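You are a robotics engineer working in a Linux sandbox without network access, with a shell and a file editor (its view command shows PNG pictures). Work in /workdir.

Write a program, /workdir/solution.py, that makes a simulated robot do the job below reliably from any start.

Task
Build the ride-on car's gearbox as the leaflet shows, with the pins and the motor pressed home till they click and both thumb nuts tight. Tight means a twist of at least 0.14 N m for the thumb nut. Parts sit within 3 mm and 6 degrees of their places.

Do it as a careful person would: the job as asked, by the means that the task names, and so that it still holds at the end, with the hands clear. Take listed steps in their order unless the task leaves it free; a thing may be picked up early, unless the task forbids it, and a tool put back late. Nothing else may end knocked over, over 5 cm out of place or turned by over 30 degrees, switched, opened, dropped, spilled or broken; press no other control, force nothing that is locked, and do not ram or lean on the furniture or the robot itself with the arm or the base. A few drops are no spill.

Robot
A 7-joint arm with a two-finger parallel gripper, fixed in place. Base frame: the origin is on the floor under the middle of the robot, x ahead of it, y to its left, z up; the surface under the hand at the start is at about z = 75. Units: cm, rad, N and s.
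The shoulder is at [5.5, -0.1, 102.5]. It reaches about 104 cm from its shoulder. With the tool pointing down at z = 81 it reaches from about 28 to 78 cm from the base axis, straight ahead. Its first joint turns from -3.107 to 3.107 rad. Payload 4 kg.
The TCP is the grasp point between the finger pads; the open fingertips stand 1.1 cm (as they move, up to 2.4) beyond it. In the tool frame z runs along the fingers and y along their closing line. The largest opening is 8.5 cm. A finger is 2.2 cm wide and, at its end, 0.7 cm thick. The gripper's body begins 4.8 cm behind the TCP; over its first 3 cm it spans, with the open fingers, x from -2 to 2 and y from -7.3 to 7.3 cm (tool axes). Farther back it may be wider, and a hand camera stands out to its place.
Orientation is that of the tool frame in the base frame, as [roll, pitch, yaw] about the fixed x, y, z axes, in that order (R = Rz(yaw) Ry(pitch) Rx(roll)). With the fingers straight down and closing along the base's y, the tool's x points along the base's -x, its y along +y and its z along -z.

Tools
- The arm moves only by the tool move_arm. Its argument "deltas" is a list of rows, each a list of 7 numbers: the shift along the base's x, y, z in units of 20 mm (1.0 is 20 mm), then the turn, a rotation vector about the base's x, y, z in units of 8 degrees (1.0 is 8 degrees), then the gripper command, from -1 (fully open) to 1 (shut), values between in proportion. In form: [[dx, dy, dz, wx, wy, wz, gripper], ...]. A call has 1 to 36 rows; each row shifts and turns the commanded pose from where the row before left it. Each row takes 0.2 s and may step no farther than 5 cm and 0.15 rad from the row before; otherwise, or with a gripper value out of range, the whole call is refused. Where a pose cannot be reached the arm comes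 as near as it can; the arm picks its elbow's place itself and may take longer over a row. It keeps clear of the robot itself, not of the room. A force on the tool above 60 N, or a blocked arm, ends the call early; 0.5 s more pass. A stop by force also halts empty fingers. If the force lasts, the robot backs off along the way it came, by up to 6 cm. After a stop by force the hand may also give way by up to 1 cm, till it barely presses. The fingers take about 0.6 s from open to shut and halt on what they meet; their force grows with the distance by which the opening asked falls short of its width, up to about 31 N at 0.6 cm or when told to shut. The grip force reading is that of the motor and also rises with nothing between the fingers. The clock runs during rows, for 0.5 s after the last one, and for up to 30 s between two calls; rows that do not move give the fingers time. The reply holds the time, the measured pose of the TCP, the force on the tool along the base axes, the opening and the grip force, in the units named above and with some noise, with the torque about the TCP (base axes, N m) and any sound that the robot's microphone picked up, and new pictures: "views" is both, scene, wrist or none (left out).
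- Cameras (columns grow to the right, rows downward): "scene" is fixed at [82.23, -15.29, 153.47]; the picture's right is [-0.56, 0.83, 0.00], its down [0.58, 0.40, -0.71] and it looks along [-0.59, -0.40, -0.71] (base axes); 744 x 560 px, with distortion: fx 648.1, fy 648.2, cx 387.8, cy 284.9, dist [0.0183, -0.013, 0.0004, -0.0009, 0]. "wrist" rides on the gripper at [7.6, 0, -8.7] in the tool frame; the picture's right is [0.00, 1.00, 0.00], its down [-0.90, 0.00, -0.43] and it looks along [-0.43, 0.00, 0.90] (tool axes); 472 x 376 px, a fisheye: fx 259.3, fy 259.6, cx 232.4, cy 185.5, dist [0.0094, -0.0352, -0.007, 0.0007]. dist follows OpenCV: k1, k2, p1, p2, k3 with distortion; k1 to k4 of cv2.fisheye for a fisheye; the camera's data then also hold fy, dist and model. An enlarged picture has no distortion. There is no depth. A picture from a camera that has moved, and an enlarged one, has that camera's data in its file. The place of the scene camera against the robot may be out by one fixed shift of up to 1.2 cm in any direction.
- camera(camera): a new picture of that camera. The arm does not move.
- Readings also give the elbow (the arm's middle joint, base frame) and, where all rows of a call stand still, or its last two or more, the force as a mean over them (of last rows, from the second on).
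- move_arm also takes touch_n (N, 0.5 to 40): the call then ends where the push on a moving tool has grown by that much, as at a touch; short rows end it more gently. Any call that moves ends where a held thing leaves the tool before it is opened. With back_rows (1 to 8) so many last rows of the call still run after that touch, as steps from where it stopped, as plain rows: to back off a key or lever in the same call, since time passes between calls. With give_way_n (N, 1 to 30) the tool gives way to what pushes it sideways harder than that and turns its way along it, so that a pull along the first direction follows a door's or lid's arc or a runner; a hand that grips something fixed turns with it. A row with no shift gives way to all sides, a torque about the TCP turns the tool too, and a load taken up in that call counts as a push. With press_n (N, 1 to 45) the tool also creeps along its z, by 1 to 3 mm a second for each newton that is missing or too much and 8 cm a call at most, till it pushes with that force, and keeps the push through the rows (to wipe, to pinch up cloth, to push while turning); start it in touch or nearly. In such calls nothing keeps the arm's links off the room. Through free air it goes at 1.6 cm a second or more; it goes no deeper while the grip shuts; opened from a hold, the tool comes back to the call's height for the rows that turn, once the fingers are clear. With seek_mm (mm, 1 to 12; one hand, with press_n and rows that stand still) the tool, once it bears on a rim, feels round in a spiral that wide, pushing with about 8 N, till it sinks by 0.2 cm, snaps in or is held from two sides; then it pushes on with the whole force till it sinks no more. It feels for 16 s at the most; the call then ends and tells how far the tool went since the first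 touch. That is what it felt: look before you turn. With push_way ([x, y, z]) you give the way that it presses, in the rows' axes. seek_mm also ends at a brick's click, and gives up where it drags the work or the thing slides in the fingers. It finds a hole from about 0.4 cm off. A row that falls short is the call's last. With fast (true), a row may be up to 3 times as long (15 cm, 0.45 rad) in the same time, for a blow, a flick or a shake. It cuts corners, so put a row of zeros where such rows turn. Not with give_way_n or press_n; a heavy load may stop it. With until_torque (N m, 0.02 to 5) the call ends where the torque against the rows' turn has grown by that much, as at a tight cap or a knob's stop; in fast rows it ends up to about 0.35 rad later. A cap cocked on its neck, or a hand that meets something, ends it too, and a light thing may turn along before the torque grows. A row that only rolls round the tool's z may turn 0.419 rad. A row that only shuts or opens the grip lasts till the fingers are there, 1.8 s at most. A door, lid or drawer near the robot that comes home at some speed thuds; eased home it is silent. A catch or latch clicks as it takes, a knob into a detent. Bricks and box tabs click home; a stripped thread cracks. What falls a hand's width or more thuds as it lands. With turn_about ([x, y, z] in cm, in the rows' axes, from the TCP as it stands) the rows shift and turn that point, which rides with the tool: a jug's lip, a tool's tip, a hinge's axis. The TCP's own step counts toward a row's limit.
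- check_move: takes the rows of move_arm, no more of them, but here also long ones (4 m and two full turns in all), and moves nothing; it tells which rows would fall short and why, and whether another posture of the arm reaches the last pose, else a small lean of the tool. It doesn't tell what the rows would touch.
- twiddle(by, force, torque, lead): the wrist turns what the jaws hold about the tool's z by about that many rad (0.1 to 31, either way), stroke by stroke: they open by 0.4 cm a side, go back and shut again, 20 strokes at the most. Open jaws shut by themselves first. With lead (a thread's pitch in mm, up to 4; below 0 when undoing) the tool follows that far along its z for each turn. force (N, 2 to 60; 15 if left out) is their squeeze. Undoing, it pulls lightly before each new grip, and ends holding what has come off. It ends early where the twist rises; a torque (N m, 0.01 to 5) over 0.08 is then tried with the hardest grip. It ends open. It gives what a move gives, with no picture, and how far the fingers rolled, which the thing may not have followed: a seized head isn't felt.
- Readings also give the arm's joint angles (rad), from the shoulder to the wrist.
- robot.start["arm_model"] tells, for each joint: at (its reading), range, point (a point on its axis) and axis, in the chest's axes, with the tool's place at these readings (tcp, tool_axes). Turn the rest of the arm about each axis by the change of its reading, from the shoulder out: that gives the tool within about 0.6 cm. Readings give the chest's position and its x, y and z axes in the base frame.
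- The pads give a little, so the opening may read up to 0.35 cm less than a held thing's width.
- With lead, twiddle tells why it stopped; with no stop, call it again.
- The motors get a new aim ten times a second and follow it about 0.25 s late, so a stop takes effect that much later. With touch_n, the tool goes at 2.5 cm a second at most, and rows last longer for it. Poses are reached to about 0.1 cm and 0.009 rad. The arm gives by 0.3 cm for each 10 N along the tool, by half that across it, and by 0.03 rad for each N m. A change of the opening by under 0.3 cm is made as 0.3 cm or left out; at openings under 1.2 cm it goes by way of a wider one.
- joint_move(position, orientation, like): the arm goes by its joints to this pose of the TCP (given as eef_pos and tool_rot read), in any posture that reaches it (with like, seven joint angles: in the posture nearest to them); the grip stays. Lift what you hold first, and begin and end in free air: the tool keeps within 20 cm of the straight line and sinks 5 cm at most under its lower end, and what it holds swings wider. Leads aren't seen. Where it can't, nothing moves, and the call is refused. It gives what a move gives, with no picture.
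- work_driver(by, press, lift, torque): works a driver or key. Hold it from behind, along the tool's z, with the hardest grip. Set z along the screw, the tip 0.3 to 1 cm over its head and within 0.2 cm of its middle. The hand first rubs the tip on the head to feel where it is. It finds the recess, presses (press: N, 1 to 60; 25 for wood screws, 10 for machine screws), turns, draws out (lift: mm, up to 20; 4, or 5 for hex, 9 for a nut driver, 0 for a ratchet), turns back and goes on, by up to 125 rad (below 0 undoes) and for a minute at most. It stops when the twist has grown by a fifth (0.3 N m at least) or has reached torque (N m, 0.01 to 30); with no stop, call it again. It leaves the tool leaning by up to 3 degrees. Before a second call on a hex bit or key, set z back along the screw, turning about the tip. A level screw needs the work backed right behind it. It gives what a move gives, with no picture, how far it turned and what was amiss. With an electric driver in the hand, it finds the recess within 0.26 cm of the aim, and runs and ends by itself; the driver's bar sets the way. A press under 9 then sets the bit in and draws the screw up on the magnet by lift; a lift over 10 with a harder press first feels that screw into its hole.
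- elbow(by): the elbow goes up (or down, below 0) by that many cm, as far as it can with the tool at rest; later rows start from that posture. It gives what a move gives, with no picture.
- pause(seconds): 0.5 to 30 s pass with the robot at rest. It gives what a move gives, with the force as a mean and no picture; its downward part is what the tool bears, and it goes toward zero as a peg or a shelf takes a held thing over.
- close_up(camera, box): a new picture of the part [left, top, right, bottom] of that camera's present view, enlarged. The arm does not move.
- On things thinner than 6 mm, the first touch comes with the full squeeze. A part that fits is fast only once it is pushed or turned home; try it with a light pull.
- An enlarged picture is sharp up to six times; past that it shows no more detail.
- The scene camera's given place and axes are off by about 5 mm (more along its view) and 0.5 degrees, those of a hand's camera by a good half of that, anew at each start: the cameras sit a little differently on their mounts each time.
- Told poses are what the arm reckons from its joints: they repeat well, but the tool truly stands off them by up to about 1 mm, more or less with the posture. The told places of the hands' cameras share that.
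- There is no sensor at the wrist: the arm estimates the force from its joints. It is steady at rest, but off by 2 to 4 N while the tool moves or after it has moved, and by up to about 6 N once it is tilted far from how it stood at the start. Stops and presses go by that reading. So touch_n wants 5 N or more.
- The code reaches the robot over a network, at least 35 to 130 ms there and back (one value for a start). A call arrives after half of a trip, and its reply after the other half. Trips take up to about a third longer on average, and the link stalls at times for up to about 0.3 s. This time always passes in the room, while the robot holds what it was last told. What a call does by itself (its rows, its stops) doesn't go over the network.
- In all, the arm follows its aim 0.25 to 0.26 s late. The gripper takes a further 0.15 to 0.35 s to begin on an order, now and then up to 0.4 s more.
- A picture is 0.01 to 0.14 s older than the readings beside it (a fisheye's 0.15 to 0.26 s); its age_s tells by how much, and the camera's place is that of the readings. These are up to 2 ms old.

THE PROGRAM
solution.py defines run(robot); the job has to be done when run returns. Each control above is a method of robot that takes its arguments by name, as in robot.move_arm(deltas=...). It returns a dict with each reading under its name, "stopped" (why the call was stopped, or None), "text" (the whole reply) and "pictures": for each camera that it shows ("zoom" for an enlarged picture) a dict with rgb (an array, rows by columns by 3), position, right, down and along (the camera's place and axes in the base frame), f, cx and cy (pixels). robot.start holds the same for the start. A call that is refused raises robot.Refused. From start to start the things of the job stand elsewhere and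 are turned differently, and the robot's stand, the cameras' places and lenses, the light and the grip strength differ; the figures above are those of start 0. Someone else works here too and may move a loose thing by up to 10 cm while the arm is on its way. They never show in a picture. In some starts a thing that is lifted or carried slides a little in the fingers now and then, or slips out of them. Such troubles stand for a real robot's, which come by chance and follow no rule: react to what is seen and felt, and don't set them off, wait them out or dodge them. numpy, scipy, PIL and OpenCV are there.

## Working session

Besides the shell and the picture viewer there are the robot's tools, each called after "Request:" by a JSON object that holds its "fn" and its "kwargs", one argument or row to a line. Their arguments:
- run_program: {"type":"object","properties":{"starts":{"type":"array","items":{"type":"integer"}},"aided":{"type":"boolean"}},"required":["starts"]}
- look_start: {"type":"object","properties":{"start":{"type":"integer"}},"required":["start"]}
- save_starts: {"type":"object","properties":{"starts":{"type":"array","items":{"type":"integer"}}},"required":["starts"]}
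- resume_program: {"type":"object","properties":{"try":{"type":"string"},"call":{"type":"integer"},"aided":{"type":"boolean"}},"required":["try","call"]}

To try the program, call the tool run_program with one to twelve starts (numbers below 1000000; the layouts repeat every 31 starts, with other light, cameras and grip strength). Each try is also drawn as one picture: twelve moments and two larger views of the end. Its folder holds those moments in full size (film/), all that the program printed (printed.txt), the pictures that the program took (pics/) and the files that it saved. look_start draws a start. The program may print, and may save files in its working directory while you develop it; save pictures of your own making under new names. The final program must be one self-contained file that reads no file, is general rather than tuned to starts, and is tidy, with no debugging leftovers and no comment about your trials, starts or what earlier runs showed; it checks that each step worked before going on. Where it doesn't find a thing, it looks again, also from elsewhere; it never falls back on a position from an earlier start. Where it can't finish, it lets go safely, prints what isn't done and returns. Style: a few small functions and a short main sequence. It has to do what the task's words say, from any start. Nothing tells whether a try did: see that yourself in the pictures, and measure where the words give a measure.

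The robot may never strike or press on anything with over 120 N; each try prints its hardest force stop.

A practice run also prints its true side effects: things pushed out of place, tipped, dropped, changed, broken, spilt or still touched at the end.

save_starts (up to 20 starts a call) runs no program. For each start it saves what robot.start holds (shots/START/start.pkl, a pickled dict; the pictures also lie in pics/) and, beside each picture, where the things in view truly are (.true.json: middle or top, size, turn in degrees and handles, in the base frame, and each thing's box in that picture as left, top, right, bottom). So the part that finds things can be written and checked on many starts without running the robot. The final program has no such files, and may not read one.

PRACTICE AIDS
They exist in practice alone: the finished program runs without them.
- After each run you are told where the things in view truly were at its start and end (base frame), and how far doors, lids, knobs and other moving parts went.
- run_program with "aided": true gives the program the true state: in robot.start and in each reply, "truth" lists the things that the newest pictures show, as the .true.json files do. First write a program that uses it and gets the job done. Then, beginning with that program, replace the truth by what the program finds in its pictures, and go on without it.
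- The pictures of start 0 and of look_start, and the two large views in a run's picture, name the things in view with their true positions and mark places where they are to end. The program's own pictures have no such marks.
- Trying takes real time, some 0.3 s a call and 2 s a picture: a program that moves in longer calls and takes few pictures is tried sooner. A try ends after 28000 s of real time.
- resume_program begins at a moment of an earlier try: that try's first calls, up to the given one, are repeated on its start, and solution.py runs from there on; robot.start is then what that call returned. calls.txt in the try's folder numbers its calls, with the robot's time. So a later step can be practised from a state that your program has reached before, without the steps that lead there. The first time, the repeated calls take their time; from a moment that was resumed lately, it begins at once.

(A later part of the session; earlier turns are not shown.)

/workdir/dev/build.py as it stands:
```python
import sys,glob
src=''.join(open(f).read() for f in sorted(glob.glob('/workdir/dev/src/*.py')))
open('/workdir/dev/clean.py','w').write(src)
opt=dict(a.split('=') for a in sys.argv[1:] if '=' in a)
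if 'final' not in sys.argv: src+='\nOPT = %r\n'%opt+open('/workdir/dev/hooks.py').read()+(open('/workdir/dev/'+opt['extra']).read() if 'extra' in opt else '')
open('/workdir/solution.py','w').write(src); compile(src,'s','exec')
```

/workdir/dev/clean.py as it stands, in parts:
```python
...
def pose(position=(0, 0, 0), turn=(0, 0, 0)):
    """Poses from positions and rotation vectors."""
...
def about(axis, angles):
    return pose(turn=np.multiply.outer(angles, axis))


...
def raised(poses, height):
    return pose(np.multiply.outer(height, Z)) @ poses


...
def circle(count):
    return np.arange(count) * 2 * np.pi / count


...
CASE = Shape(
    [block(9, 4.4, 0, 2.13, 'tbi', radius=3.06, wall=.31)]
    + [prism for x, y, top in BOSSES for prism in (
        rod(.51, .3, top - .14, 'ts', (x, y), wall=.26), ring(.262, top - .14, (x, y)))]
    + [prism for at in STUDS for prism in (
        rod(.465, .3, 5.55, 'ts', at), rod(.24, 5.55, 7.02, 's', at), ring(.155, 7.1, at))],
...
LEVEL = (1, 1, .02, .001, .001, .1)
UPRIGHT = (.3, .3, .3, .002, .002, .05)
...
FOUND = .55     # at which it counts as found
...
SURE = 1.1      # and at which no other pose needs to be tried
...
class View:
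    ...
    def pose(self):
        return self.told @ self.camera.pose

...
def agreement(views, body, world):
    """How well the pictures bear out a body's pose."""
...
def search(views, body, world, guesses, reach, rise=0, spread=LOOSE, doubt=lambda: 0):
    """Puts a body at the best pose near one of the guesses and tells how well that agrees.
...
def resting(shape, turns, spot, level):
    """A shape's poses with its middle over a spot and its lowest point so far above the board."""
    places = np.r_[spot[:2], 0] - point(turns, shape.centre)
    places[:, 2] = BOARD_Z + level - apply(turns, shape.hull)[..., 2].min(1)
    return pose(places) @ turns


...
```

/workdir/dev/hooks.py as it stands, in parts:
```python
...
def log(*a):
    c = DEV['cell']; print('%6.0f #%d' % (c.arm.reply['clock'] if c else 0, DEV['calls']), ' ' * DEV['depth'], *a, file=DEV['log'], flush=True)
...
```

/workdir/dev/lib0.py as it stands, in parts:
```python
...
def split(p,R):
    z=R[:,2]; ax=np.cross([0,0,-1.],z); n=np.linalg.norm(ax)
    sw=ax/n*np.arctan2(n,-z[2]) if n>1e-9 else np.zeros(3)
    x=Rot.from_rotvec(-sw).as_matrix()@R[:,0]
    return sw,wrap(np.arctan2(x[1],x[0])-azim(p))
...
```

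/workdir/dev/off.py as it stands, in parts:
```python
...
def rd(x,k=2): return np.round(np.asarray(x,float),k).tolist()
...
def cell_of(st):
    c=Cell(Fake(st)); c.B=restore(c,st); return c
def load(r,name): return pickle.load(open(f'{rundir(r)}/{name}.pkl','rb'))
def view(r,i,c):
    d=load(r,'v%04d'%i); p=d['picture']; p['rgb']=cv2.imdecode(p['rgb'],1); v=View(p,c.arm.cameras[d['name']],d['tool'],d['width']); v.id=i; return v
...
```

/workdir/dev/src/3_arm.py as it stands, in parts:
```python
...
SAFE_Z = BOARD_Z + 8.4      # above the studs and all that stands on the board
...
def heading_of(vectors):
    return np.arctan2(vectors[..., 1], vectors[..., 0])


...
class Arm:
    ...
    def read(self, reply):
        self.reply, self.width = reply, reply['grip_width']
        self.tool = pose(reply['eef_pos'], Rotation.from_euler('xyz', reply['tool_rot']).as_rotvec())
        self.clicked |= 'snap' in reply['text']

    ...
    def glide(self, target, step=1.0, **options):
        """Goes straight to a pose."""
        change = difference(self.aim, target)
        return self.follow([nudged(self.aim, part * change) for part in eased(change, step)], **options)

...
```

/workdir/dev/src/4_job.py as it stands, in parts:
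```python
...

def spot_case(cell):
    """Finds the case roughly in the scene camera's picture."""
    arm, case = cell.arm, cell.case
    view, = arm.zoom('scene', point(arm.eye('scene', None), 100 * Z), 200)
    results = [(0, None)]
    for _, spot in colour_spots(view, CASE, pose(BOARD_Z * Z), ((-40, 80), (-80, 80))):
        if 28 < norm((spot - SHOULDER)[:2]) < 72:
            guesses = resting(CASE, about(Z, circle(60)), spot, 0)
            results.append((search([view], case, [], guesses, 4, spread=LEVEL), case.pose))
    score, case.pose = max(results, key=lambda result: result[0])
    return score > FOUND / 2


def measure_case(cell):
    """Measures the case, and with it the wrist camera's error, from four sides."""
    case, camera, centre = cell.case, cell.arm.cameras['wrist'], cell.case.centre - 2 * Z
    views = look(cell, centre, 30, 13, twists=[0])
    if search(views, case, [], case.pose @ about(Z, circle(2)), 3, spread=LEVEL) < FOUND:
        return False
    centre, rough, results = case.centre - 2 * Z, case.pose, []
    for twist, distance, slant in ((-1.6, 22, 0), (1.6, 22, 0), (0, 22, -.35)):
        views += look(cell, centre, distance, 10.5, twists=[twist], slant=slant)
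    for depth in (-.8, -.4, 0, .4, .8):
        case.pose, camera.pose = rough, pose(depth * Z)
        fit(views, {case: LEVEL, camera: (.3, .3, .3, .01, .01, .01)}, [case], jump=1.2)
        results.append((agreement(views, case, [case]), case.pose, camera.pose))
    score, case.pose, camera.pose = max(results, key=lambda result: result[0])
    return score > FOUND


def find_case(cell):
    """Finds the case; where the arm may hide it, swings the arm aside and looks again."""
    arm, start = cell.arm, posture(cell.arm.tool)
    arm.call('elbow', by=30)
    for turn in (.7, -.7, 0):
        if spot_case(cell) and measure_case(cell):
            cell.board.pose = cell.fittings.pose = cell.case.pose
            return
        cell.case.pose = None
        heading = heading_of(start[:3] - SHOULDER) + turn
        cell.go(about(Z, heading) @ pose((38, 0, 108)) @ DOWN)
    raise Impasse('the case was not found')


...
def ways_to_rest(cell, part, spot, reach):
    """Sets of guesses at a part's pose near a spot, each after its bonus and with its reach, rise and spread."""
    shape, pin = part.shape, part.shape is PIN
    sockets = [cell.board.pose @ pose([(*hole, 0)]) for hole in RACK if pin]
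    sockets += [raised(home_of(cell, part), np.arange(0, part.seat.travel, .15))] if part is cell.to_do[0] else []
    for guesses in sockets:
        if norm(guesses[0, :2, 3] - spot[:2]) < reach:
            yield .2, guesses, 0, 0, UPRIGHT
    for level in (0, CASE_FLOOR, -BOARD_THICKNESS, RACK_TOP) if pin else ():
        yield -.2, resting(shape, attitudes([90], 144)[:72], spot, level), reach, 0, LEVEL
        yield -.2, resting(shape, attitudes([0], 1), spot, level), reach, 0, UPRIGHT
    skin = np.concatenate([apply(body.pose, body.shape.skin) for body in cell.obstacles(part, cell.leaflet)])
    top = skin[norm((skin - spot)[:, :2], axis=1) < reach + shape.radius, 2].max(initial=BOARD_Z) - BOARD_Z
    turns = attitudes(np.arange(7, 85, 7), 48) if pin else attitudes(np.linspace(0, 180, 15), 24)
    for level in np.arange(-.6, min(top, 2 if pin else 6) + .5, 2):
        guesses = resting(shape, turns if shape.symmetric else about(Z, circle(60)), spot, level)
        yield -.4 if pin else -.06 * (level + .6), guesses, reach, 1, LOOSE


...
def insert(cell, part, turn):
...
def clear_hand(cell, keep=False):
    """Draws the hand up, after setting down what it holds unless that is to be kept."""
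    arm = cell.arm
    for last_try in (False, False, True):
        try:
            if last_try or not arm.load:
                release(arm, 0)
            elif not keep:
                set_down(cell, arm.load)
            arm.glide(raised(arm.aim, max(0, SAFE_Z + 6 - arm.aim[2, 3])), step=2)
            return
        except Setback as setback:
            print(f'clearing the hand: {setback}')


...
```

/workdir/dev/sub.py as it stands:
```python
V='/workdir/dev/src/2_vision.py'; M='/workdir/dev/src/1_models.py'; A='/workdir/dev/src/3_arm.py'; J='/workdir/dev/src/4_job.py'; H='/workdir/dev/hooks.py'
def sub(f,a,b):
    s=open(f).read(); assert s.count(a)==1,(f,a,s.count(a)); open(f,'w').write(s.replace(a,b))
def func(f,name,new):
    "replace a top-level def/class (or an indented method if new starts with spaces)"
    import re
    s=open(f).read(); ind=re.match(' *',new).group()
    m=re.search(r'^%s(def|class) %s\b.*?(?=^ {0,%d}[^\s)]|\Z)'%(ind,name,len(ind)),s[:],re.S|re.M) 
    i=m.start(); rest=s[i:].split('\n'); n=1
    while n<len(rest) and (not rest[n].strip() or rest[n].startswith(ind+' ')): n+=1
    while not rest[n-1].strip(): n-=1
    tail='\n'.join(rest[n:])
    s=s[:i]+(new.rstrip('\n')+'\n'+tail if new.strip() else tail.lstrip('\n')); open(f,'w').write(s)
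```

```bash
cd /workdir/dev; cat > /tmp/ed.py <<'EOF'
import sys; sys.path.insert(0,'/workdir/dev')
from sub import *
sub(J,"yield .2, guesses, 0, 0, UPRIGHT","yield .2, guesses, .24, 0, UPRIGHT")
sub(J,'''            guesses = resting(CASE, about(Z, circle(60)), spot, 0)
            results.append((search([view], case, [], guesses, 4, spread=LEVEL), case.pose))
''','''            results.append((search_case(case, [view], spot), case.pose))
''')
sub(J,'''def spot_case(cell):''','''def search_case(case, views, spot):
    """Searches pictures for the case near a spot, and once more round the best place."""
    for reach in (5, 2.5):
        score = search(views, case, [], resting(CASE, about(Z, circle(90)), spot, 0), reach, spread=LEVEL)
        spot = case.centre
    return score


def spot_case(cell):''')
sub(J,"    if search(views, case, [], case.pose @ about(Z, circle(2)), 3, spread=LEVEL) < FOUND:","    if search_case(case, views, centre) < FOUND:")
sub(J,'''    score, case.pose, camera.pose = max(results, key=lambda result: result[0])
    return score > FOUND
''','''    score, case.pose, camera.pose = max(results, key=lambda result: result[0])
    return score > SURE
''')
sub(J,"        cell.case.pose = None\n","        cell.case.pose, arm.cameras['wrist'].pose = None, pose()\n")
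EOF
python3 /tmp/ed.py; cat > t_c.py <<'EOF'
from off import *
import re
from multiprocessing import Pool
def job(d):
    r=d[-11:]; L=open(d+'/log.txt').read().split('\n')
    f=[l for l in L if re.search(r'fit\d+ .*wrist d',l)][0]; ids=eval(re.search(r'fit\d+ (\[.*?\])',f).group(1)); st=load(r,'f001')['before']; c=cell_of(st); t=time.time()
    V=[view(r,i,c) for i in [2]+ids]; c.arm.zoom=lambda *a: V[:1]; q=[[v] for v in V[1:]]; clean.look=lambda *a,**k: q.pop(0); S=[]
    def sc(*a): S.append(search_case(*a)); return S[-1]
    clean.search_case=sc
    a=spot_case(c); y0=np.degrees(heading_of(c.case.pose[:,0])); b=measure_case(c)
    print(r,a,b,rd(S),'%.1f'%y0,'%.1f'%np.degrees(heading_of(c.case.pose[:,0])),'%.2f'%agreement(V[1:],c.case,[c.case]),'%.0fs'%(time.time()-t),flush=True)
if __name__=='__main__': Pool(2).map(job,sorted(glob.glob('/workdir/runs/02[456]*')),1)
EOF
OMP_NUM_THREADS=1 python3 t_c.py
```

```text
024_start34 True True [1.75, 1.44] -135.1 -135.2 1.58 10s
024_start32 True True [1.68, 0.69, 0.88, 0.23, 0.17, 0.7, 1.35] -135.0 -135.4 1.63 25s
024_start35 True True [1.43, 0.45, 0.59, 0.2, 1.41] -135.2 -134.8 1.66 18s
024_start41 True True [1.64, 1.54] -135.1 -135.0 1.66 10s
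024_start36 True True [1.55, 0.59, 1.66] -135.0 -135.4 1.67 13s
024_start44 True True [1.69, 1.11] -135.3 -134.9 1.60 9s
024_start43 True True [1.64, 0.42, 0.47, 1.31] -134.4 -135.0 1.54 15s
024_start48 True True [1.51, 1.59] -135.7 -134.9 1.61 8s
024_start45 True True [1.57, 1.57, 0.66, 1.62] 179.7 179.9 1.65 13s
024_start50 True True [1.61, 1.47] -135.3 -135.1 1.62 9s
024_start62 True True [1.57, 1.7] -179.9 -179.9 1.70 9s
024_start64 True True [1.72, 0.83, 1.63] -135.4 -135.2 1.69 11s
025_start67 True True [1.63, 0.43, 0.47, 0.45, 0.25, 1.54] -135.0 -135.0 1.62 18s
025_start68 True True [1.71, 0.47, 0.23, 0.49, 1.49] -135.0 -135.1 1.63 16s
025_start69 True True [1.49, 0.21, 0.37, 1.34] -135.3 -135.1 1.35 12s
025_start70 True True [1.51, 0.25, 0.26, 1.73] -135.4 -135.1 1.71 12s
025_start71 True True [1.68, 0.52, 0.3, 0.8, 1.3] -135.0 -135.2 1.69 15s
025_start73 True True [1.67, 1.66, 0.31, 1.61] 179.7 179.6 1.67 12s
025_start77 True True [1.59, 0.49, 1.73] -179.6 180.0 1.73 10s
025_start78 True True [1.53, 0.5, 0.17, 1.6] -135.4 -134.6 1.68 12s
025_start80 True True [1.65, 0.15, 0.38, 1.66] -179.8 -179.8 1.68 11s
025_start93 True True [1.7, 0.4, 1.52] 179.6 179.6 1.55 10s
025_start81 True True [1.53, 0.21, 0.38, 0.5, 1.62] -134.5 -135.1 1.64 15s
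025_start95 True True [1.67, 1.54] -135.7 -134.9 1.69 8s
026_start20 True True [1.51, 0.42, 1.7] -135.1 -135.1 1.69 11s
026_start21 True True [1.52, 0.57, 1.43] -134.9 -134.9 1.71 12s
026_start22 True True [1.5, 0.52, 0.84, 1.58] -135.0 -135.2 1.61 15s
026_start23 True True [1.65, 0.75, 1.48] -135.4 -135.3 1.63 12s
026_start24 True True [1.57, 1.52] -44.6 -44.8 1.65 9s
026_start25 True True [1.51, 0.3, 0.16, 0.1, 1.4] -179.8 179.8 1.61 18s
026_start26 True True [1.52, 0.13, 0.33, 0.57, 1.58] -179.9 179.8 1.65 17s
026_start27 True True [1.56, 0.56, 1.66] -134.8 -135.1 1.68 12s
026_start28 True True [1.61, 1.61, 0.77, 1.57] 179.8 179.8 1.68 15s
026_start29 True True [1.63, 0.56, 1.63] -135.0 -135.2 1.66 11s
026_start30 True True [1.66, 0.52, 0.7, 0.48, 1.4] -134.8 -135.0 1.71 16s
```

```bash
cd /workdir/dev; cat > /tmp/ed.py <<'EOF'
import sys; sys.path.insert(0,'/workdir/dev')
from sub import *
sub(J,"            arm.glide(raised(arm.aim, max(0, SAFE_Z + 6 - arm.aim[2, 3])), step=2)","            arm.glide(raised(arm.aim, max(0, SAFE_Z + (6 if keep else 16) - arm.aim[2, 3])), step=2)")
EOF
python3 /tmp/ed.py; cd ..; python3 dev/build.py clock=4000 real=4000; cp -r dev/src dev/src_027
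```

```text
(no output)
```

Request:
{"fn": "run_program", "kwargs": {
  "starts": [52,59,57,54,98,100,94,126,96,97,99,101]
}}

```text
start 52: the program ran to its end; ended at 1461 s after 540 calls; force stops 0; side effects: none; picture: runs/027_start52/film.png
truly, at the start (base frame, cm): output gear middle [49.1, -52.3, 77.4], turned -152.0 degrees; blue gear middle [44.2, -38.8, 77.7], turned -52.0 degrees; orange gear middle [26.1, -45.2, 76.4], turned 42.0 degrees; green gear middle [55.5, -43.3, 77.6], turned 151.0 degrees; gearbox cover middle [83.3, -16.9, 79.0], turned -81.0 degrees; steel pin middle [72.5, -4.3, 79.0], turned -135.0 degrees; steel pin middle [70.1, -6.7, 79.0], turned -135.0 degrees; steel pin middle [67.7, -9.1, 79.0], turned -135.0 degrees; steel pin middle [65.3, -11.5, 79.0], turned -135.0 degrees; thumb nut middle [50.9, -24.3, 77.0], turned -49.0 degrees; thumb nut middle [46.7, -19.2, 77.0], turned 53.0 degrees; drive motor middle [35.7, -28.8, 78.3], turned 149.0 degrees
truly, at the end (base frame, cm): gearbox cover middle [58.3, -27.3, 81.0], turned -135.0 degrees; thumb nut middle [58.8, -31.2, 82.9], turned -109.0 degrees; thumb nut middle [57.2, -24.0, 82.9], turned -6.0 degrees; drive motor middle [53.6, -32.1, 83.8], turned 134.0 degrees; gearbox case middle [58.3, -27.3, 79.9], turned -135.0 degrees; gearbox job board middle [58.3, -27.2, 77.1], turned -135.0 degrees; toy gearbox leaflet middle [65.8, -58.7, 88.3], turned -135.0 degrees; test button middle [82.7, -37.5, 77.0], slid to -0.0 (shut 0.0, open 0.3); tester spring middle [86.4, -37.5, 77.5], slid to -0.0 (shut 0.0, open 0.3); battery tester middle [85.6, -40.3, 76.5], turned -135.0 degrees; tester needle middle [87.7, -41.2, 76.9], turned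 to 0.0 degrees (shut 0.0, open 85.0)
truly, parts that move: test button slides from 0 (shut) to 3 (open) mm: -0 at the start, -0 to -0 on the way, -0 at the end; tester spring slides from 0 (shut) to 3 (open) mm: -0 at the start, -0 to -0 on the way, -0 at the end; tester needle turns from 0 (shut) to 85 (open) degrees: 0 at the start, 0 to 0 on the way, 0 at the end

start 59: the program ran to its end; ended at 1370 s after 516 calls; force stops 0; side effects: none; picture: runs/027_start59/film.png
truly, at the start (base frame, cm): output gear middle [2.3, -65.9, 77.4], turned 157.0 degrees; blue gear middle [31.6, -42.2, 77.7], turned -98.0 degrees; orange gear middle [14.5, -46.6, 77.7], turned 17.0 degrees; green gear middle [7.2, -41.7, 77.6], turned 143.0 degrees; gearbox cover middle [48.4, -67.4, 79.0], turned 161.0 degrees; steel pin middle [48.2, -49.3, 79.0], turned 180.0 degrees; steel pin middle [44.8, -49.3, 79.0], turned 180.0 degrees; steel pin middle [41.4, -49.3, 79.0], turned 180.0 degrees; steel pin middle [38.0, -49.3, 79.0], turned 180.0 degrees; thumb nut middle [33.9, -61.9, 77.0], turned 101.0 degrees; thumb nut middle [18.2, -64.3, 77.0], turned -160.0 degrees; drive motor middle [36.2, -55.2, 79.7], turned 8.0 degrees
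truly, at the end (base frame, cm): gearbox cover middle [21.9, -55.6, 81.0], turned 180.0 degrees; thumb nut middle [19.5, -58.6, 82.9], turned 44.0 degrees; thumb nut middle [23.5, -52.4, 82.9], turned -162.0 degrees; drive motor middle [15.2, -55.6, 83.8], turned -23.0 degrees; gearbox case middle [21.9, -55.5, 79.9], turned -180.0 degrees; gearbox job board middle [22.0, -55.5, 77.1], turned 180.0 degrees; toy gearbox leaflet middle [4.7, -82.1, 88.3], turned -179.0 degrees; test button middle [32.0, -80.0, 77.0], slid to -0.0 (shut 0.0, open 0.3); tester spring middle [34.5, -82.6, 77.5], slid to -0.0 (shut 0.0, open 0.3); battery tester middle [32.0, -84.0, 76.5], turned 180.0 degrees
truly, parts that move: test button slides from 0 (shut) to 3 (open) mm: -0 at the start, -0 to -0 on the way, -0 at the end; tester spring slides from 0 (shut) to 3 (open) mm: -0 at the start, -0 to -0 on the way, -0 at the end; charger switch slides from 0 (shut) to 14 (open) mm: 0 at the start, 0 to 0 on the way, 0 at the end

start 57: the program ran to its end; ended at 1382 s after 532 calls; force stops 0; side effects: none; picture: runs/027_start57/film.png
truly, at the start (base frame, cm): output gear middle [20.2, -41.1, 77.3], turned 43.0 degrees; blue gear middle [26.7, -68.1, 77.7], turned -51.0 degrees; orange gear middle [-4.9, -56.1, 77.7], turned 82.0 degrees; green gear middle [4.5, -55.0, 77.6], turned -49.0 degrees; gearbox cover middle [48.3, -65.7, 78.8], turned 59.0 degrees; steel pin middle [53.2, -49.3, 79.0], turned 180.0 degrees; steel pin middle [49.8, -49.3, 79.0], turned 180.0 degrees; steel pin middle [46.4, -49.3, 79.0], turned 180.0 degrees; steel pin middle [43.0, -49.3, 79.0], turned 180.0 degrees; thumb nut middle [58.4, -51.3, 77.0], turned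 -165.0 degrees; thumb nut middle [59.8, -43.9, 77.0], turned 92.0 degrees; drive motor middle [40.7, -40.7, 78.3], turned -35.0 degrees; gearbox case middle [26.9, -55.5, 79.9], turned 180.0 degrees; gearbox job board middle [27.0, -55.5, 77.1], turned 180.0 degrees; toy gearbox leaflet middle [10.2, -84.1, 88.3], turned 179.0 degrees
truly, at the end (base frame, cm): gearbox cover middle [26.9, -55.5, 81.0], turned 180.0 degrees; thumb nut middle [28.5, -52.4, 82.9], turned 119.0 degrees; thumb nut middle [24.5, -58.6, 82.9], turned 15.0 degrees; drive motor middle [20.2, -55.6, 83.8], turned -95.0 degrees; gearbox case middle [26.9, -55.5, 79.9], turned -180.0 degrees; gearbox job board middle [27.0, -55.5, 77.1], turned 180.0 degrees; toy gearbox leaflet middle [10.2, -84.1, 88.3], turned 179.0 degrees; test button middle [37.0, -80.0, 77.0], slid to -0.0 (shut 0.0, open 0.3); tester spring middle [39.5, -82.6, 77.5], slid to -0.0 (shut 0.0, open 0.3); battery tester middle [37.0, -84.0, 76.5], turned 180.0 degrees; tester needle middle [37.8, -86.2, 76.9], turned to 0.0 degrees (shut 0.0, open 85.0)
truly, parts that move: test button slides from 0 (shut) to 3 (open) mm: -0 at the start, -0 to -0 on the way, -0 at the end; tester spring slides from 0 (shut) to 3 (open) mm: -0 at the start, -0 to -0 on the way, -0 at the end; tester needle turns from 0 (shut) to 85 (open) degrees: 0 at the start, 0 to 0 on the way, 0 at the end

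start 54: the program ran to its end; ended at 1436 s after 556 calls; force stops 0; side effects: none; picture: runs/027_start54/film.png
truly, at the start (base frame, cm): output gear middle [38.2, -44.0, 77.4], turned -66.0 degrees; blue gear middle [61.2, -17.1, 77.7], turned 134.0 degrees; orange gear middle [30.7, -56.9, 76.4], turned -144.0 degrees; green gear middle [21.7, -43.5, 77.6], turned 136.0 degrees; gearbox cover middle [74.3, -12.9, 78.8], turned 131.0 degrees; steel pin middle [65.4, -4.3, 79.0], turned -135.0 degrees; steel pin middle [63.0, -6.7, 79.0], turned -135.0 degrees; steel pin middle [60.6, -9.1, 79.0], turned -135.0 degrees; steel pin middle [58.2, -11.5, 79.0], turned -135.0 degrees; thumb nut middle [59.5, -36.4, 77.0], turned -71.0 degrees; thumb nut middle [70.8, 1.9, 75.6], turned -46.0 degrees; drive motor middle [51.4, -44.9, 79.7], turned -14.0 degrees; gearbox case middle [51.2, -27.3, 79.9], turned -135.0 degrees; gearbox job board middle [51.3, -27.2, 77.1], turned -135.0 degrees; toy gearbox leaflet middle [58.7, -58.7, 88.3], turned -135.0 degrees
truly, at the end (base frame, cm): gearbox cover middle [51.2, -27.3, 81.0], turned -135.0 degrees; thumb nut middle [51.7, -31.2, 82.9], turned -162.0 degrees; thumb nut middle [50.1, -24.0, 82.9], turned -156.0 degrees; drive motor middle [46.5, -32.1, 83.8], turned -15.0 degrees; gearbox case middle [51.2, -27.3, 79.9], turned -135.0 degrees; gearbox job board middle [51.3, -27.2, 77.1], turned -135.0 degrees; toy gearbox leaflet middle [58.7, -58.7, 88.3], turned -135.0 degrees; test button middle [75.7, -37.5, 77.0], slid to -0.0 (shut 0.0, open 0.3); tester spring middle [79.3, -37.5, 77.5], slid to -0.0 (shut 0.0, open 0.3); battery tester middle [78.5, -40.3, 76.5], turned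 -135.0 degrees
truly, parts that move: test button slides from 0 (shut) to 3 (open) mm: -0 at the start, -0 to -0 on the way, -0 at the end; tester spring slides from 0 (shut) to 3 (open) mm: -0 at the start, -0 to -0 on the way, -0 at the end

start 98: the program ran to its end; ended at 1102 s after 395 calls; force stops 0; side effects: none; picture: runs/027_start98/film.png
truly, at the start (base frame, cm): output gear middle [34.6, -41.4, 77.4], turned 119.0 degrees; blue gear middle [41.2, -22.8, 76.4], turned -99.0 degrees; orange gear middle [39.5, -50.7, 76.4], turned -36.0 degrees; green gear middle [50.0, -36.6, 77.6], turned -62.0 degrees; gearbox cover middle [88.3, -12.1, 79.0], turned 126.0 degrees; steel pin middle [76.0, -0.8, 79.0], turned -135.0 degrees; steel pin middle [73.6, -3.2, 79.0], turned -135.0 degrees; steel pin middle [71.2, -5.6, 79.0], turned -135.0 degrees; steel pin middle [68.8, -8.0, 79.0], turned -135.0 degrees; thumb nut middle [56.2, -17.9, 77.0], turned 136.0 degrees; thumb nut middle [75.3, -27.9, 77.0], turned 85.0 degrees; drive motor middle [69.8, -39.5, 77.6], turned 117.0 degrees
truly, at the end (base frame, cm): output gear middle [65.1, -20.4, 78.6], turned 67.0 degrees; blue gear middle [63.0, -23.9, 78.9], turned 164.0 degrees; orange gear middle [60.0, -24.4, 79.9], turned -89.0 degrees; green gear middle [60.1, -28.4, 78.4], turned 178.0 degrees; gearbox cover middle [88.3, -12.1, 79.0], turned 126.0 degrees; steel pin middle [59.0, -27.1, 79.3], turned 151.0 degrees; steel pin middle [60.0, -24.5, 79.3], turned 134.0 degrees; steel pin middle [63.1, -23.9, 79.3], turned 103.0 degrees; steel pin middle [65.1, -20.4, 79.3], turned 179.0 degrees; thumb nut middle [56.2, -17.9, 77.0], turned 136.0 degrees; thumb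 nut middle [75.3, -27.9, 77.0], turned 85.0 degrees; drive motor middle [69.8, -39.5, 77.6], turned 117.0 degrees; gearbox case middle [61.8, -23.7, 79.9], turned -135.0 degrees; gearbox job board middle [61.9, -23.7, 77.1], turned -135.0 degrees; toy gearbox leaflet middle [69.4, -55.3, 88.3], turned -136.0 degrees; test button middle [86.3, -33.9, 77.0], slid to -0.0 (shut 0.0, open 0.3)
truly, parts that move: test button slides from 0 (shut) to 3 (open) mm: -0 at the start, -0 to -0 on the way, -0 at the end
green gear: it slipped out of the fingers
green gear: the fingers missed it
green gear: the hand cannot get at it
green gear: the hand cannot get at it
green gear: the hand cannot get at it
green gear: the hand cannot get at it
green gear: the hand cannot get at it
green gear: the hand cannot get at it
green gear: the hand cannot get at it
green gear: the hand cannot get at it
Stopped: the green gear is not in place. Not done: green gear, cover, thumb nut 1, thumb nut 2, motor

start 100: the program ran to its end; ended at 1080 s after 275 calls; force stops 0; side effects: none; picture: runs/027_start100/film.png
truly, at the start (base frame, cm): output gear middle [36.2, -46.1, 77.1], turned -124.0 degrees; blue gear middle [29.2, -33.3, 77.7], turned 161.0 degrees; orange gear middle [28.6, -13.9, 76.4], turned 124.0 degrees; green gear middle [24.6, -24.2, 77.6], turned -71.0 degrees; gearbox cover middle [71.3, -11.9, 78.8], turned 41.0 degrees; steel pin middle [65.4, 9.8, 79.0], turned -135.0 degrees; steel pin middle [63.0, 7.4, 79.0], turned -135.0 degrees; steel pin middle [60.6, 5.0, 79.0], turned -135.0 degrees; steel pin middle [58.2, 2.6, 79.0], turned -135.0 degrees; thumb nut middle [36.1, -11.0, 77.0], turned -44.0 degrees; thumb nut middle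 [68.2, 19.2, 75.6], turned 104.0 degrees; drive motor middle [47.8, -4.2, 79.7], turned -77.0 degrees; gearbox case middle [51.2, -13.1, 79.9], turned -135.0 degrees; gearbox job board middle [51.3, -13.1, 77.1], turned -135.0 degrees; toy gearbox leaflet middle [59.5, -45.2, 88.3], turned -136.0 degrees
truly, at the end (base frame, cm): output gear middle [36.2, -46.1, 77.1], turned -124.0 degrees; blue gear middle [29.2, -33.3, 77.7], turned 161.0 degrees; orange gear middle [28.6, -13.9, 76.4], turned 124.0 degrees; green gear middle [24.6, -24.2, 77.6], turned -71.0 degrees; gearbox cover middle [71.3, -11.9, 78.8], turned 41.0 degrees; steel pin middle [52.6, -8.0, 76.9], turned -57.0 degrees; steel pin middle [49.4, -13.9, 79.3], turned 179.0 degrees; steel pin middle [52.4, -13.4, 79.3], turned -75.0 degrees; steel pin middle [54.5, -9.8, 79.3], turned 179.0 degrees; thumb nut middle [36.1, -11.0, 77.0], turned -44.0 degrees; thumb nut middle [68.2, 19.2, 75.6], turned 104.0 degrees; drive motor middle [47.8, -4.2, 79.7], turned -77.0 degrees; gearbox case middle [51.2, -13.2, 79.9], turned -135.0 degrees; gearbox job board middle [51.3, -13.1, 77.1], turned -135.0 degrees; toy gearbox leaflet middle [59.5, -45.2, 88.3], turned -136.0 degrees; test button middle [75.7, -23.3, 77.0], slid to -0.0 (shut 0.0, open 0.3)
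truly, parts that move: test button slides from 0 (shut) to 3 (open) mm: -0 at the start, -0 to -0 on the way, -0 at the end
pin 4: it slipped out of the fingers
pin 4: the hand cannot get at it
pin 4: the hand cannot get at it
pin 4: the hand cannot get at it
pin 4: the hand cannot get at it
pin 4: the hand cannot get at it
pin 4: the hand cannot get at it
pin 4: the hand cannot get at it
pin 4: the hand cannot get at it
pin 4: the hand cannot get at it
Stopped: the pin 4 is not in place. Not done: pin 4, output gear, blue gear, orange gear, green gear, cover, thumb nut 1, thumb nut 2, motor

start 94: the program ran to its end; ended at 1361 s after 489 calls; force stops 0; side effects: none; picture: runs/027_start94/film.png
truly, at the start (base frame, cm): output gear middle [26.9, -32.9, 77.4], turned -111.0 degrees; blue gear middle [33.2, -16.6, 77.7], turned -9.0 degrees; orange gear middle [38.8, -27.6, 77.7], turned -50.0 degrees; green gear middle [56.4, -24.5, 77.6], turned 106.0 degrees; gearbox cover middle [73.3, -8.2, 79.0], turned -88.0 degrees; steel pin middle [61.9, 6.3, 79.0], turned -135.0 degrees; steel pin middle [59.5, 3.9, 79.0], turned -135.0 degrees; steel pin middle [57.1, 1.5, 79.0], turned -135.0 degrees; steel pin middle [54.7, -0.9, 79.0], turned -135.0 degrees; thumb nut middle [40.0, -4.8, 77.0], turned 176.0 degrees; thumb nut middle [60.5, 12.1, 77.0], turned 173.0 degrees; drive motor middle [59.5, -2.2, 79.7], turned 24.0 degrees; gearbox case middle [47.7, -16.7, 79.9], turned -135.0 degrees; gearbox job board middle [47.7, -16.6, 77.1], turned -135.0 degrees; toy gearbox leaflet middle [50.2, -50.5, 88.3], turned -136.0 degrees
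truly, at the end (base frame, cm): gearbox cover middle [47.7, -16.6, 81.0], turned -135.0 degrees; thumb nut middle [48.2, -20.5, 82.9], turned 106.0 degrees; thumb nut middle [46.6, -13.3, 82.9], turned 163.0 degrees; drive motor middle [43.0, -21.4, 83.8], turned -19.0 degrees; gearbox case middle [47.7, -16.7, 79.9], turned -135.0 degrees; gearbox job board middle [47.7, -16.6, 77.1], turned -135.0 degrees; toy gearbox leaflet middle [50.2, -50.5, 88.3], turned -136.0 degrees; test button middle [72.1, -26.9, 77.0], slid to -0.0 (shut 0.0, open 0.3); tester spring middle [75.8, -26.9, 77.5], slid to -0.0 (shut 0.0, open 0.3); battery tester middle [75.0, -29.7, 76.5], turned -135.0 degrees; tester needle middle [77.1, -30.6, 76.9], turned to 0.0 degrees (shut 0.0, open 85.0)
truly, parts that move: test button slides from 0 (shut) to 3 (open) mm: -0 at the start, -0 to -0 on the way, -0 at the end; tester spring slides from 0 (shut) to 3 (open) mm: -0 at the start, -0 to -0 on the way, -0 at the end; charger switch slides from 0 (shut) to 14 (open) mm: 0 at the start, 0 to 0 on the way, 0 at the end; tester needle turns from 0 (shut) to 85 (open) degrees: 0 at the start, 0 to 0 on the way, 0 at the end

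start 126: the program ran to its end; ended at 1310 s after 502 calls; force stops 0; side effects: none; picture: runs/027_start126/film.png
truly, at the start (base frame, cm): output gear middle [47.7, -53.0, 77.4], turned 43.0 degrees; blue gear middle [40.1, -23.5, 76.4], turned 90.0 degrees; orange gear middle [51.6, -35.1, 77.7], turned -157.0 degrees; green gear middle [33.4, -30.2, 76.3], turned 89.0 degrees; gearbox cover middle [86.5, -17.2, 79.0], turned -29.0 degrees; steel pin middle [76.0, -0.8, 79.0], turned -135.0 degrees; steel pin middle [73.6, -3.2, 79.0], turned -135.0 degrees; steel pin middle [71.2, -5.6, 79.0], turned -135.0 degrees; steel pin middle [68.8, -8.0, 79.0], turned -135.0 degrees; thumb nut middle [49.4, -18.3, 77.0], turned 60.0 degrees; thumb nut middle [75.5, -5.5, 77.0], turned -90.0 degrees; drive motor middle [77.3, -26.4, 79.7], turned 35.0 degrees; gearbox case middle [61.8, -23.7, 79.9], turned -135.0 degrees; gearbox job board middle [61.9, -23.7, 77.1], turned -135.0 degrees
truly, at the end (base frame, cm): gearbox cover middle [61.9, -23.7, 81.0], turned -135.0 degrees; thumb nut middle [62.3, -27.6, 82.9], turned -10.0 degrees; thumb nut middle [60.7, -20.4, 82.9], turned -103.0 degrees; drive motor middle [57.2, -28.5, 83.8], turned 19.0 degrees; gearbox case middle [61.8, -23.7, 79.9], turned -135.0 degrees; gearbox job board middle [61.9, -23.7, 77.1], turned -135.0 degrees; toy gearbox leaflet middle [68.8, -54.7, 88.3], turned -133.0 degrees; test button middle [86.3, -33.9, 77.0], slid to -0.0 (shut 0.0, open 0.3); battery tester middle [89.1, -36.8, 76.5], turned -135.0 degrees
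truly, parts that move: test button slides from 0 (shut) to 3 (open) mm: -0 at the start, -0 to -0 on the way, -0 at the end; tester spring slides from 0 (shut) to 3 (open) mm: -0 at the start, -0 to -0 on the way, -0 at the end; charger switch slides from 0 (shut) to 14 (open) mm: 0 at the start, 0 to 0 on the way, 0 at the end

start 96: the program ran to its end; ended at 1420 s after 531 calls; force stops 0; side effects: none; picture: runs/027_start96/film.png
truly, at the start (base frame, cm): output gear middle [37.3, -40.0, 77.1], turned 62.0 degrees; blue gear middle [50.8, -22.8, 77.7], turned 47.0 degrees; orange gear middle [58.3, -31.8, 77.7], turned 55.0 degrees; green gear middle [61.9, -12.2, 77.6], turned 49.0 degrees; gearbox cover middle [89.6, -7.8, 78.8], turned -78.0 degrees; steel pin middle [79.5, 2.8, 79.0], turned -135.0 degrees; steel pin middle [77.1, 0.4, 79.0], turned -135.0 degrees; steel pin middle [74.7, -2.0, 79.0], turned -135.0 degrees; steel pin middle [72.3, -4.4, 79.0], turned -135.0 degrees; thumb nut middle [63.4, -5.1, 77.0], turned -154.0 degrees; thumb nut middle [75.1, -10.0, 77.0], turned 93.0 degrees; drive motor middle [56.4, -9.7, 79.7], turned 37.0 degrees
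truly, at the end (base frame, cm): gearbox cover middle [65.4, -20.2, 81.0], turned -135.0 degrees; thumb nut middle [65.9, -24.1, 82.9], turned 127.0 degrees; thumb nut middle [64.3, -16.9, 82.9], turned 18.0 degrees; drive motor middle [60.7, -25.0, 83.8], turned 37.0 degrees; gearbox case middle [65.3, -20.2, 79.9], turned -135.0 degrees; gearbox job board middle [65.4, -20.1, 77.1], turned -135.0 degrees; toy gearbox leaflet middle [67.6, -55.1, 88.3], turned -137.0 degrees; test button middle [89.8, -30.4, 77.0], slid to -0.0 (shut 0.0, open 0.3); tester spring middle [93.4, -30.4, 77.5], slid to -0.0 (shut 0.0, open 0.3); battery tester middle [92.6, -33.2, 76.5], turned -135.0 degrees; tester needle middle [94.8, -34.1, 76.9], turned to 0.0 degrees (shut 0.0, open 85.0)
truly, parts that move: test button slides from 0 (shut) to 3 (open) mm: -0 at the start, -0 to -0 on the way, -0 at the end; tester spring slides from 0 (shut) to 3 (open) mm: -0 at the start, -0 to -0 on the way, -0 at the end; tester needle turns from 0 (shut) to 85 (open) degrees: 0 at the start, 0 to 0 on the way, 0 at the end

start 97: the program ran to its end; ended at 1044 s after 286 calls; force stops 0; side effects: none; picture: runs/027_start97/film.png
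truly, at the start (base frame, cm): output gear middle [29.8, -42.1, 77.4], turned -169.0 degrees; blue gear middle [14.2, -32.6, 76.4], turned -107.0 degrees; orange gear middle [56.7, -24.3, 77.7], turned -69.0 degrees; green gear middle [27.6, -14.8, 76.3], turned -113.0 degrees; gearbox cover middle [71.8, 4.2, 78.8], turned 53.0 degrees; steel pin middle [61.9, 6.3, 79.0], turned -135.0 degrees; steel pin middle [59.5, 3.9, 79.0], turned -135.0 degrees; steel pin middle [57.1, 1.5, 79.0], turned -135.0 degrees; steel pin middle [54.7, -0.9, 79.0], turned -135.0 degrees; thumb nut middle [61.6, -4.0, 77.0], turned 99.0 degrees; thumb nut middle [42.0, -7.8, 77.0], turned 157.0 degrees; drive motor middle [65.1, -14.3, 79.7], turned 35.0 degrees; gearbox case middle [47.7, -16.7, 79.9], turned -135.0 degrees; gearbox job board middle [47.7, -16.6, 77.1], turned -135.0 degrees; test button middle [72.1, -26.9, 77.0], slid to -0.0 (shut 0.0, open 0.3); screwdriver middle [78.2, -12.6, 75.8], turned -115.0 degrees
truly, at the end (base frame, cm): output gear middle [29.8, -42.1, 77.4], turned -169.0 degrees; blue gear middle [14.2, -32.6, 76.4], turned -108.0 degrees; orange gear middle [56.7, -24.3, 77.7], turned -69.0 degrees; green gear middle [27.6, -14.8, 76.3], turned -113.0 degrees; gearbox cover middle [71.8, 4.2, 78.8], turned 53.0 degrees; steel pin middle [63.2, -0.1, 76.6], turned 171.0 degrees; steel pin middle [45.9, -17.4, 79.4], turned 150.0 degrees; steel pin middle [48.9, -16.8, 79.3], turned 139.0 degrees; steel pin middle [51.0, -13.3, 79.3], turned -165.0 degrees; thumb nut middle [61.6, -4.0, 77.0], turned 99.0 degrees; thumb nut middle [42.0, -7.8, 77.0], turned 157.0 degrees; drive motor middle [65.1, -14.3, 79.7], turned 35.0 degrees; gearbox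 case middle [47.7, -16.6, 79.9], turned -135.0 degrees; gearbox job board middle [47.7, -16.6, 77.1], turned -135.0 degrees; test button middle [72.1, -26.9, 77.0], slid to -0.0 (shut 0.0, open 0.3); screwdriver middle [78.2, -12.6, 75.8], turned -115.0 degrees
truly, parts that move: test button slides from 0 (shut) to 3 (open) mm: -0 at the start, -0 to -0 on the way, -0 at the end
pin 2: it slipped out of the fingers
pin 4: it slipped out of the fingers
pin 4: the hand cannot get at it
pin 4: the hand cannot get at it
pin 4: the hand cannot get at it
pin 4: the hand cannot get at it
pin 4: the hand cannot get at it
pin 4: the hand cannot get at it
pin 4: the hand cannot get at it
pin 4: the hand cannot get at it
pin 4: the hand cannot get at it
Stopped: the pin 4 is not in place. Not done: pin 4, output gear, blue gear, orange gear, green gear, cover, thumb nut 1, thumb nut 2, motor

start 99: the program crashed; ended at 1316 s after 469 calls; force stops 0; side effects: none; picture: runs/027_start99/film.png
truly, at the start (base frame, cm): output gear middle [46.5, -52.8, 77.4], turned -28.0 degrees; blue gear middle [49.2, -40.4, 77.7], turned 102.0 degrees; orange gear middle [63.7, -47.0, 77.7], turned -109.0 degrees; green gear middle [53.2, -25.0, 77.6], turned -154.0 degrees; gearbox cover middle [96.1, -14.1, 78.6], turned -53.0 degrees; steel pin middle [79.6, -4.3, 79.0], turned -135.0 degrees; steel pin middle [77.1, -6.7, 79.0], turned -135.0 degrees; steel pin middle [74.7, -9.1, 79.0], turned -135.0 degrees; steel pin middle [72.3, -11.5, 79.0], turned -135.0 degrees; thumb nut middle [65.0, -15.3, 77.0], turned -33.0 degrees; thumb nut middle [59.9, -20.3, 77.0], turned -176.0 degrees; drive motor middle [42.5, -45.0, 79.7], turned -94.0 degrees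; gearbox case middle [65.3, -27.3, 79.9], turned -135.0 degrees; gearbox job board middle [65.4, -27.2, 77.1], turned -135.0 degrees
truly, at the end (base frame, cm): output gear middle [46.5, -52.8, 77.4], turned -28.0 degrees; blue gear middle [49.2, -40.4, 77.7], turned 102.0 degrees; orange gear middle [63.7, -47.0, 77.7], turned -109.0 degrees; green gear middle [53.3, -25.0, 77.6], turned -154.0 degrees; gearbox cover middle [96.1, -14.1, 78.6], turned -53.0 degrees; steel pin middle [79.6, -4.3, 79.0], turned -135.0 degrees; steel pin middle [77.1, -6.7, 79.0], turned -135.0 degrees; steel pin middle [66.4, -28.9, 78.0], turned -140.0 degrees; steel pin middle [68.7, -23.9, 80.4], turned -57.0 degrees; thumb nut middle [65.0, -15.3, 77.0], turned -33.0 degrees; thumb nut middle [59.9, -20.3, 77.0], turned -176.0 degrees; drive motor middle [42.5, -45.0, 79.7], turned -94.0 degrees; gearbox case middle [67.4, -28.4, 81.0], turned -107.0 degrees; gearbox job board middle [65.4, -27.2, 77.1], turned -135.0 degrees; toy gearbox leaflet middle [72.7, -58.4, 88.3], turned -134.0 degrees
truly, parts that move: test button slides from 0 (shut) to 3 (open) mm: -0 at the start, -0 to -0 on the way, -0 at the end
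in its seat
pin 2: it does not stand in its seat
pin 2: the fingers met something
pin 2: the fingers met something
Traceback (most recent call last):
  File "solution.py", line 1703, in run
    try: _run(Rec(robot))
         ~~~~^^^^^^^^^^^^
  File "solution.py", line 1565, in run
    install(cell, cell.to_do[0])
    ~~~~~~~^^^^^^^^^^^^^^^^^^^^^
  File "solution.py", line 1687, in install
    _install(cell, part)
    ~~~~~~~~^^^^^^^^^^^^
  File "solution.py", line 1539, in install
    if attempt(cell, part):
       ~~~~~~~^^^^^^^^^^^^
  File "solution.py", line 1662, in g
    try: r = f(*a, **k)
             ~^^^^^^^^^
  File "solution.py", line 1501, in attempt
    if not find(cell, part):
           ~~~~^^^^^^^^^^^^
  File "solution.py", line 1153, in find
    for part.pose in whereabouts(cell, part):
                     ~~~~~~~~~~~^^^^^^^^^^^^
  File "solution.py", line 1146, in whereabouts
    shown = look(cell, tile, 30, 11, sides=(-8, 8), slant=.1) if close else facing(views, tile)
            ~~~~^^^^^^^^^^^^^^^^^^^^^^^^^^^^^^^^^^^^^^^^^^^^^
  File "solution.py", line 942, in look
    cell.go(station)
    ~~~~~~~^^^^^^^^^
  File "solution.py", line 895, in go
    self.arm.travel(target, self.obstacles())
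    ~~~~~~~~~~~~~~~^^^^^^^^^^^^^^^^^^^^^^^^^^
  File "solution.py", line 788, in travel
    self.follow([*self.route(target, obstacles), target])
    ~~~~~~~~~~~^^^^^^^^^^^^^^^^^^^^^^^^^^^^^^^^^^^^^^^^^^
  File "solution.py", line 1628, in follow
    r = _follow(self, path, hold, **k); print('       dev', rd(difference(self.aim, self.tool)[:3]), rd(np.degrees(difference(self.aim, self.tool)[3:]), 1), file=DEV['raw'], flush=True); return r
  File "solution.py", line 752, in follow
    self.read(self.robot.move_arm(deltas=np.array(rows).tolist(), **options))
              ~~~~~~~~~~~~~~~~~~~^^^^^^^^^^^^^^^^^^^^^^^^^^^^^^^^^^^^^^^^^^^
  File "solution.py", line 1585, in f
    if DEV['cell'] and (DEV['cell'].arm.reply['clock'] > float(OPT.get('clock', 2800)) or time.time() - DEV['t0'] > float(OPT.get('real', 4800))): raise SystemError('dev cap')
                                                                                                                                                   ^^^^^^^^^^^^^^^^^^^^^^^^^^^^
SystemError: dev cap

start 101: the program ran to its end; ended at 1717 s after 625 calls; force stops 0; side effects: none; picture: runs/027_start101/film.png
truly, at the start (base frame, cm): output gear middle [41.1, -43.3, 77.2], turned 133.0 degrees; blue gear middle [53.3, -2.8, 76.5], turned 130.0 degrees; orange gear middle [49.6, -13.3, 77.7], turned 13.0 degrees; green gear middle [28.6, -32.3, 76.3], turned 118.0 degrees; gearbox cover middle [86.9, 0.8, 78.8], turned 117.0 degrees; steel pin middle [76.0, 6.3, 79.0], turned -135.0 degrees; steel pin middle [73.6, 3.9, 79.0], turned -135.0 degrees; steel pin middle [71.2, 1.5, 79.0], turned -135.0 degrees; steel pin middle [68.8, -0.9, 79.0], turned -135.0 degrees; thumb nut middle [54.1, -25.7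, 77.0], turned -176.0 degrees; thumb nut middle [80.8, -22.0, 75.6], turned -44.0 degrees; drive motor middle [40.5, -21.6, 79.7], turned -57.0 degrees; gearbox case middle [61.8, -16.7, 79.9], turned -135.0 degrees; gearbox job board middle [61.9, -16.6, 77.1], turned -135.0 degrees
truly, at the end (base frame, cm): gearbox cover middle [61.9, -16.7, 81.0], turned -135.0 degrees; thumb nut middle [62.3, -20.5, 82.9], turned 136.0 degrees; thumb nut middle [60.7, -13.3, 82.9], turned -16.0 degrees; drive motor middle [57.2, -21.4, 83.8], turned -74.0 degrees; gearbox case middle [61.8, -16.7, 79.9], turned -135.0 degrees; gearbox job board middle [61.9, -16.6, 77.1], turned -135.0 degrees; toy gearbox leaflet middle [72.7, -51.7, 88.3], turned -135.0 degrees; test button middle [86.3, -26.9, 77.0], slid to -0.0 (shut 0.0, open 0.3); tester spring middle [89.9, -26.9, 77.5], slid to -0.0 (shut 0.0, open 0.3); battery tester middle [89.1, -29.7, 76.5], turned -135.0 degrees; tester needle middle [91.2, -30.6, 76.9], turned to 0.0 degrees (shut 0.0, open 85.0)
truly, parts that move: test button slides from 0 (shut) to 3 (open) mm: -0 at the start, -0 to -0 on the way, -0 at the end; tester spring slides from 0 (shut) to 3 (open) mm: -0 at the start, -0 to -0 on the way, -0 at the end; tester needle turns from 0 (shut) to 85 (open) degrees: 0 at the start, 0 to 0 on the way, 0 at the end
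cover: it slipped out of the fingers
cover: it slipped out of the fingers
thumb nut 2: it is no longer there
```

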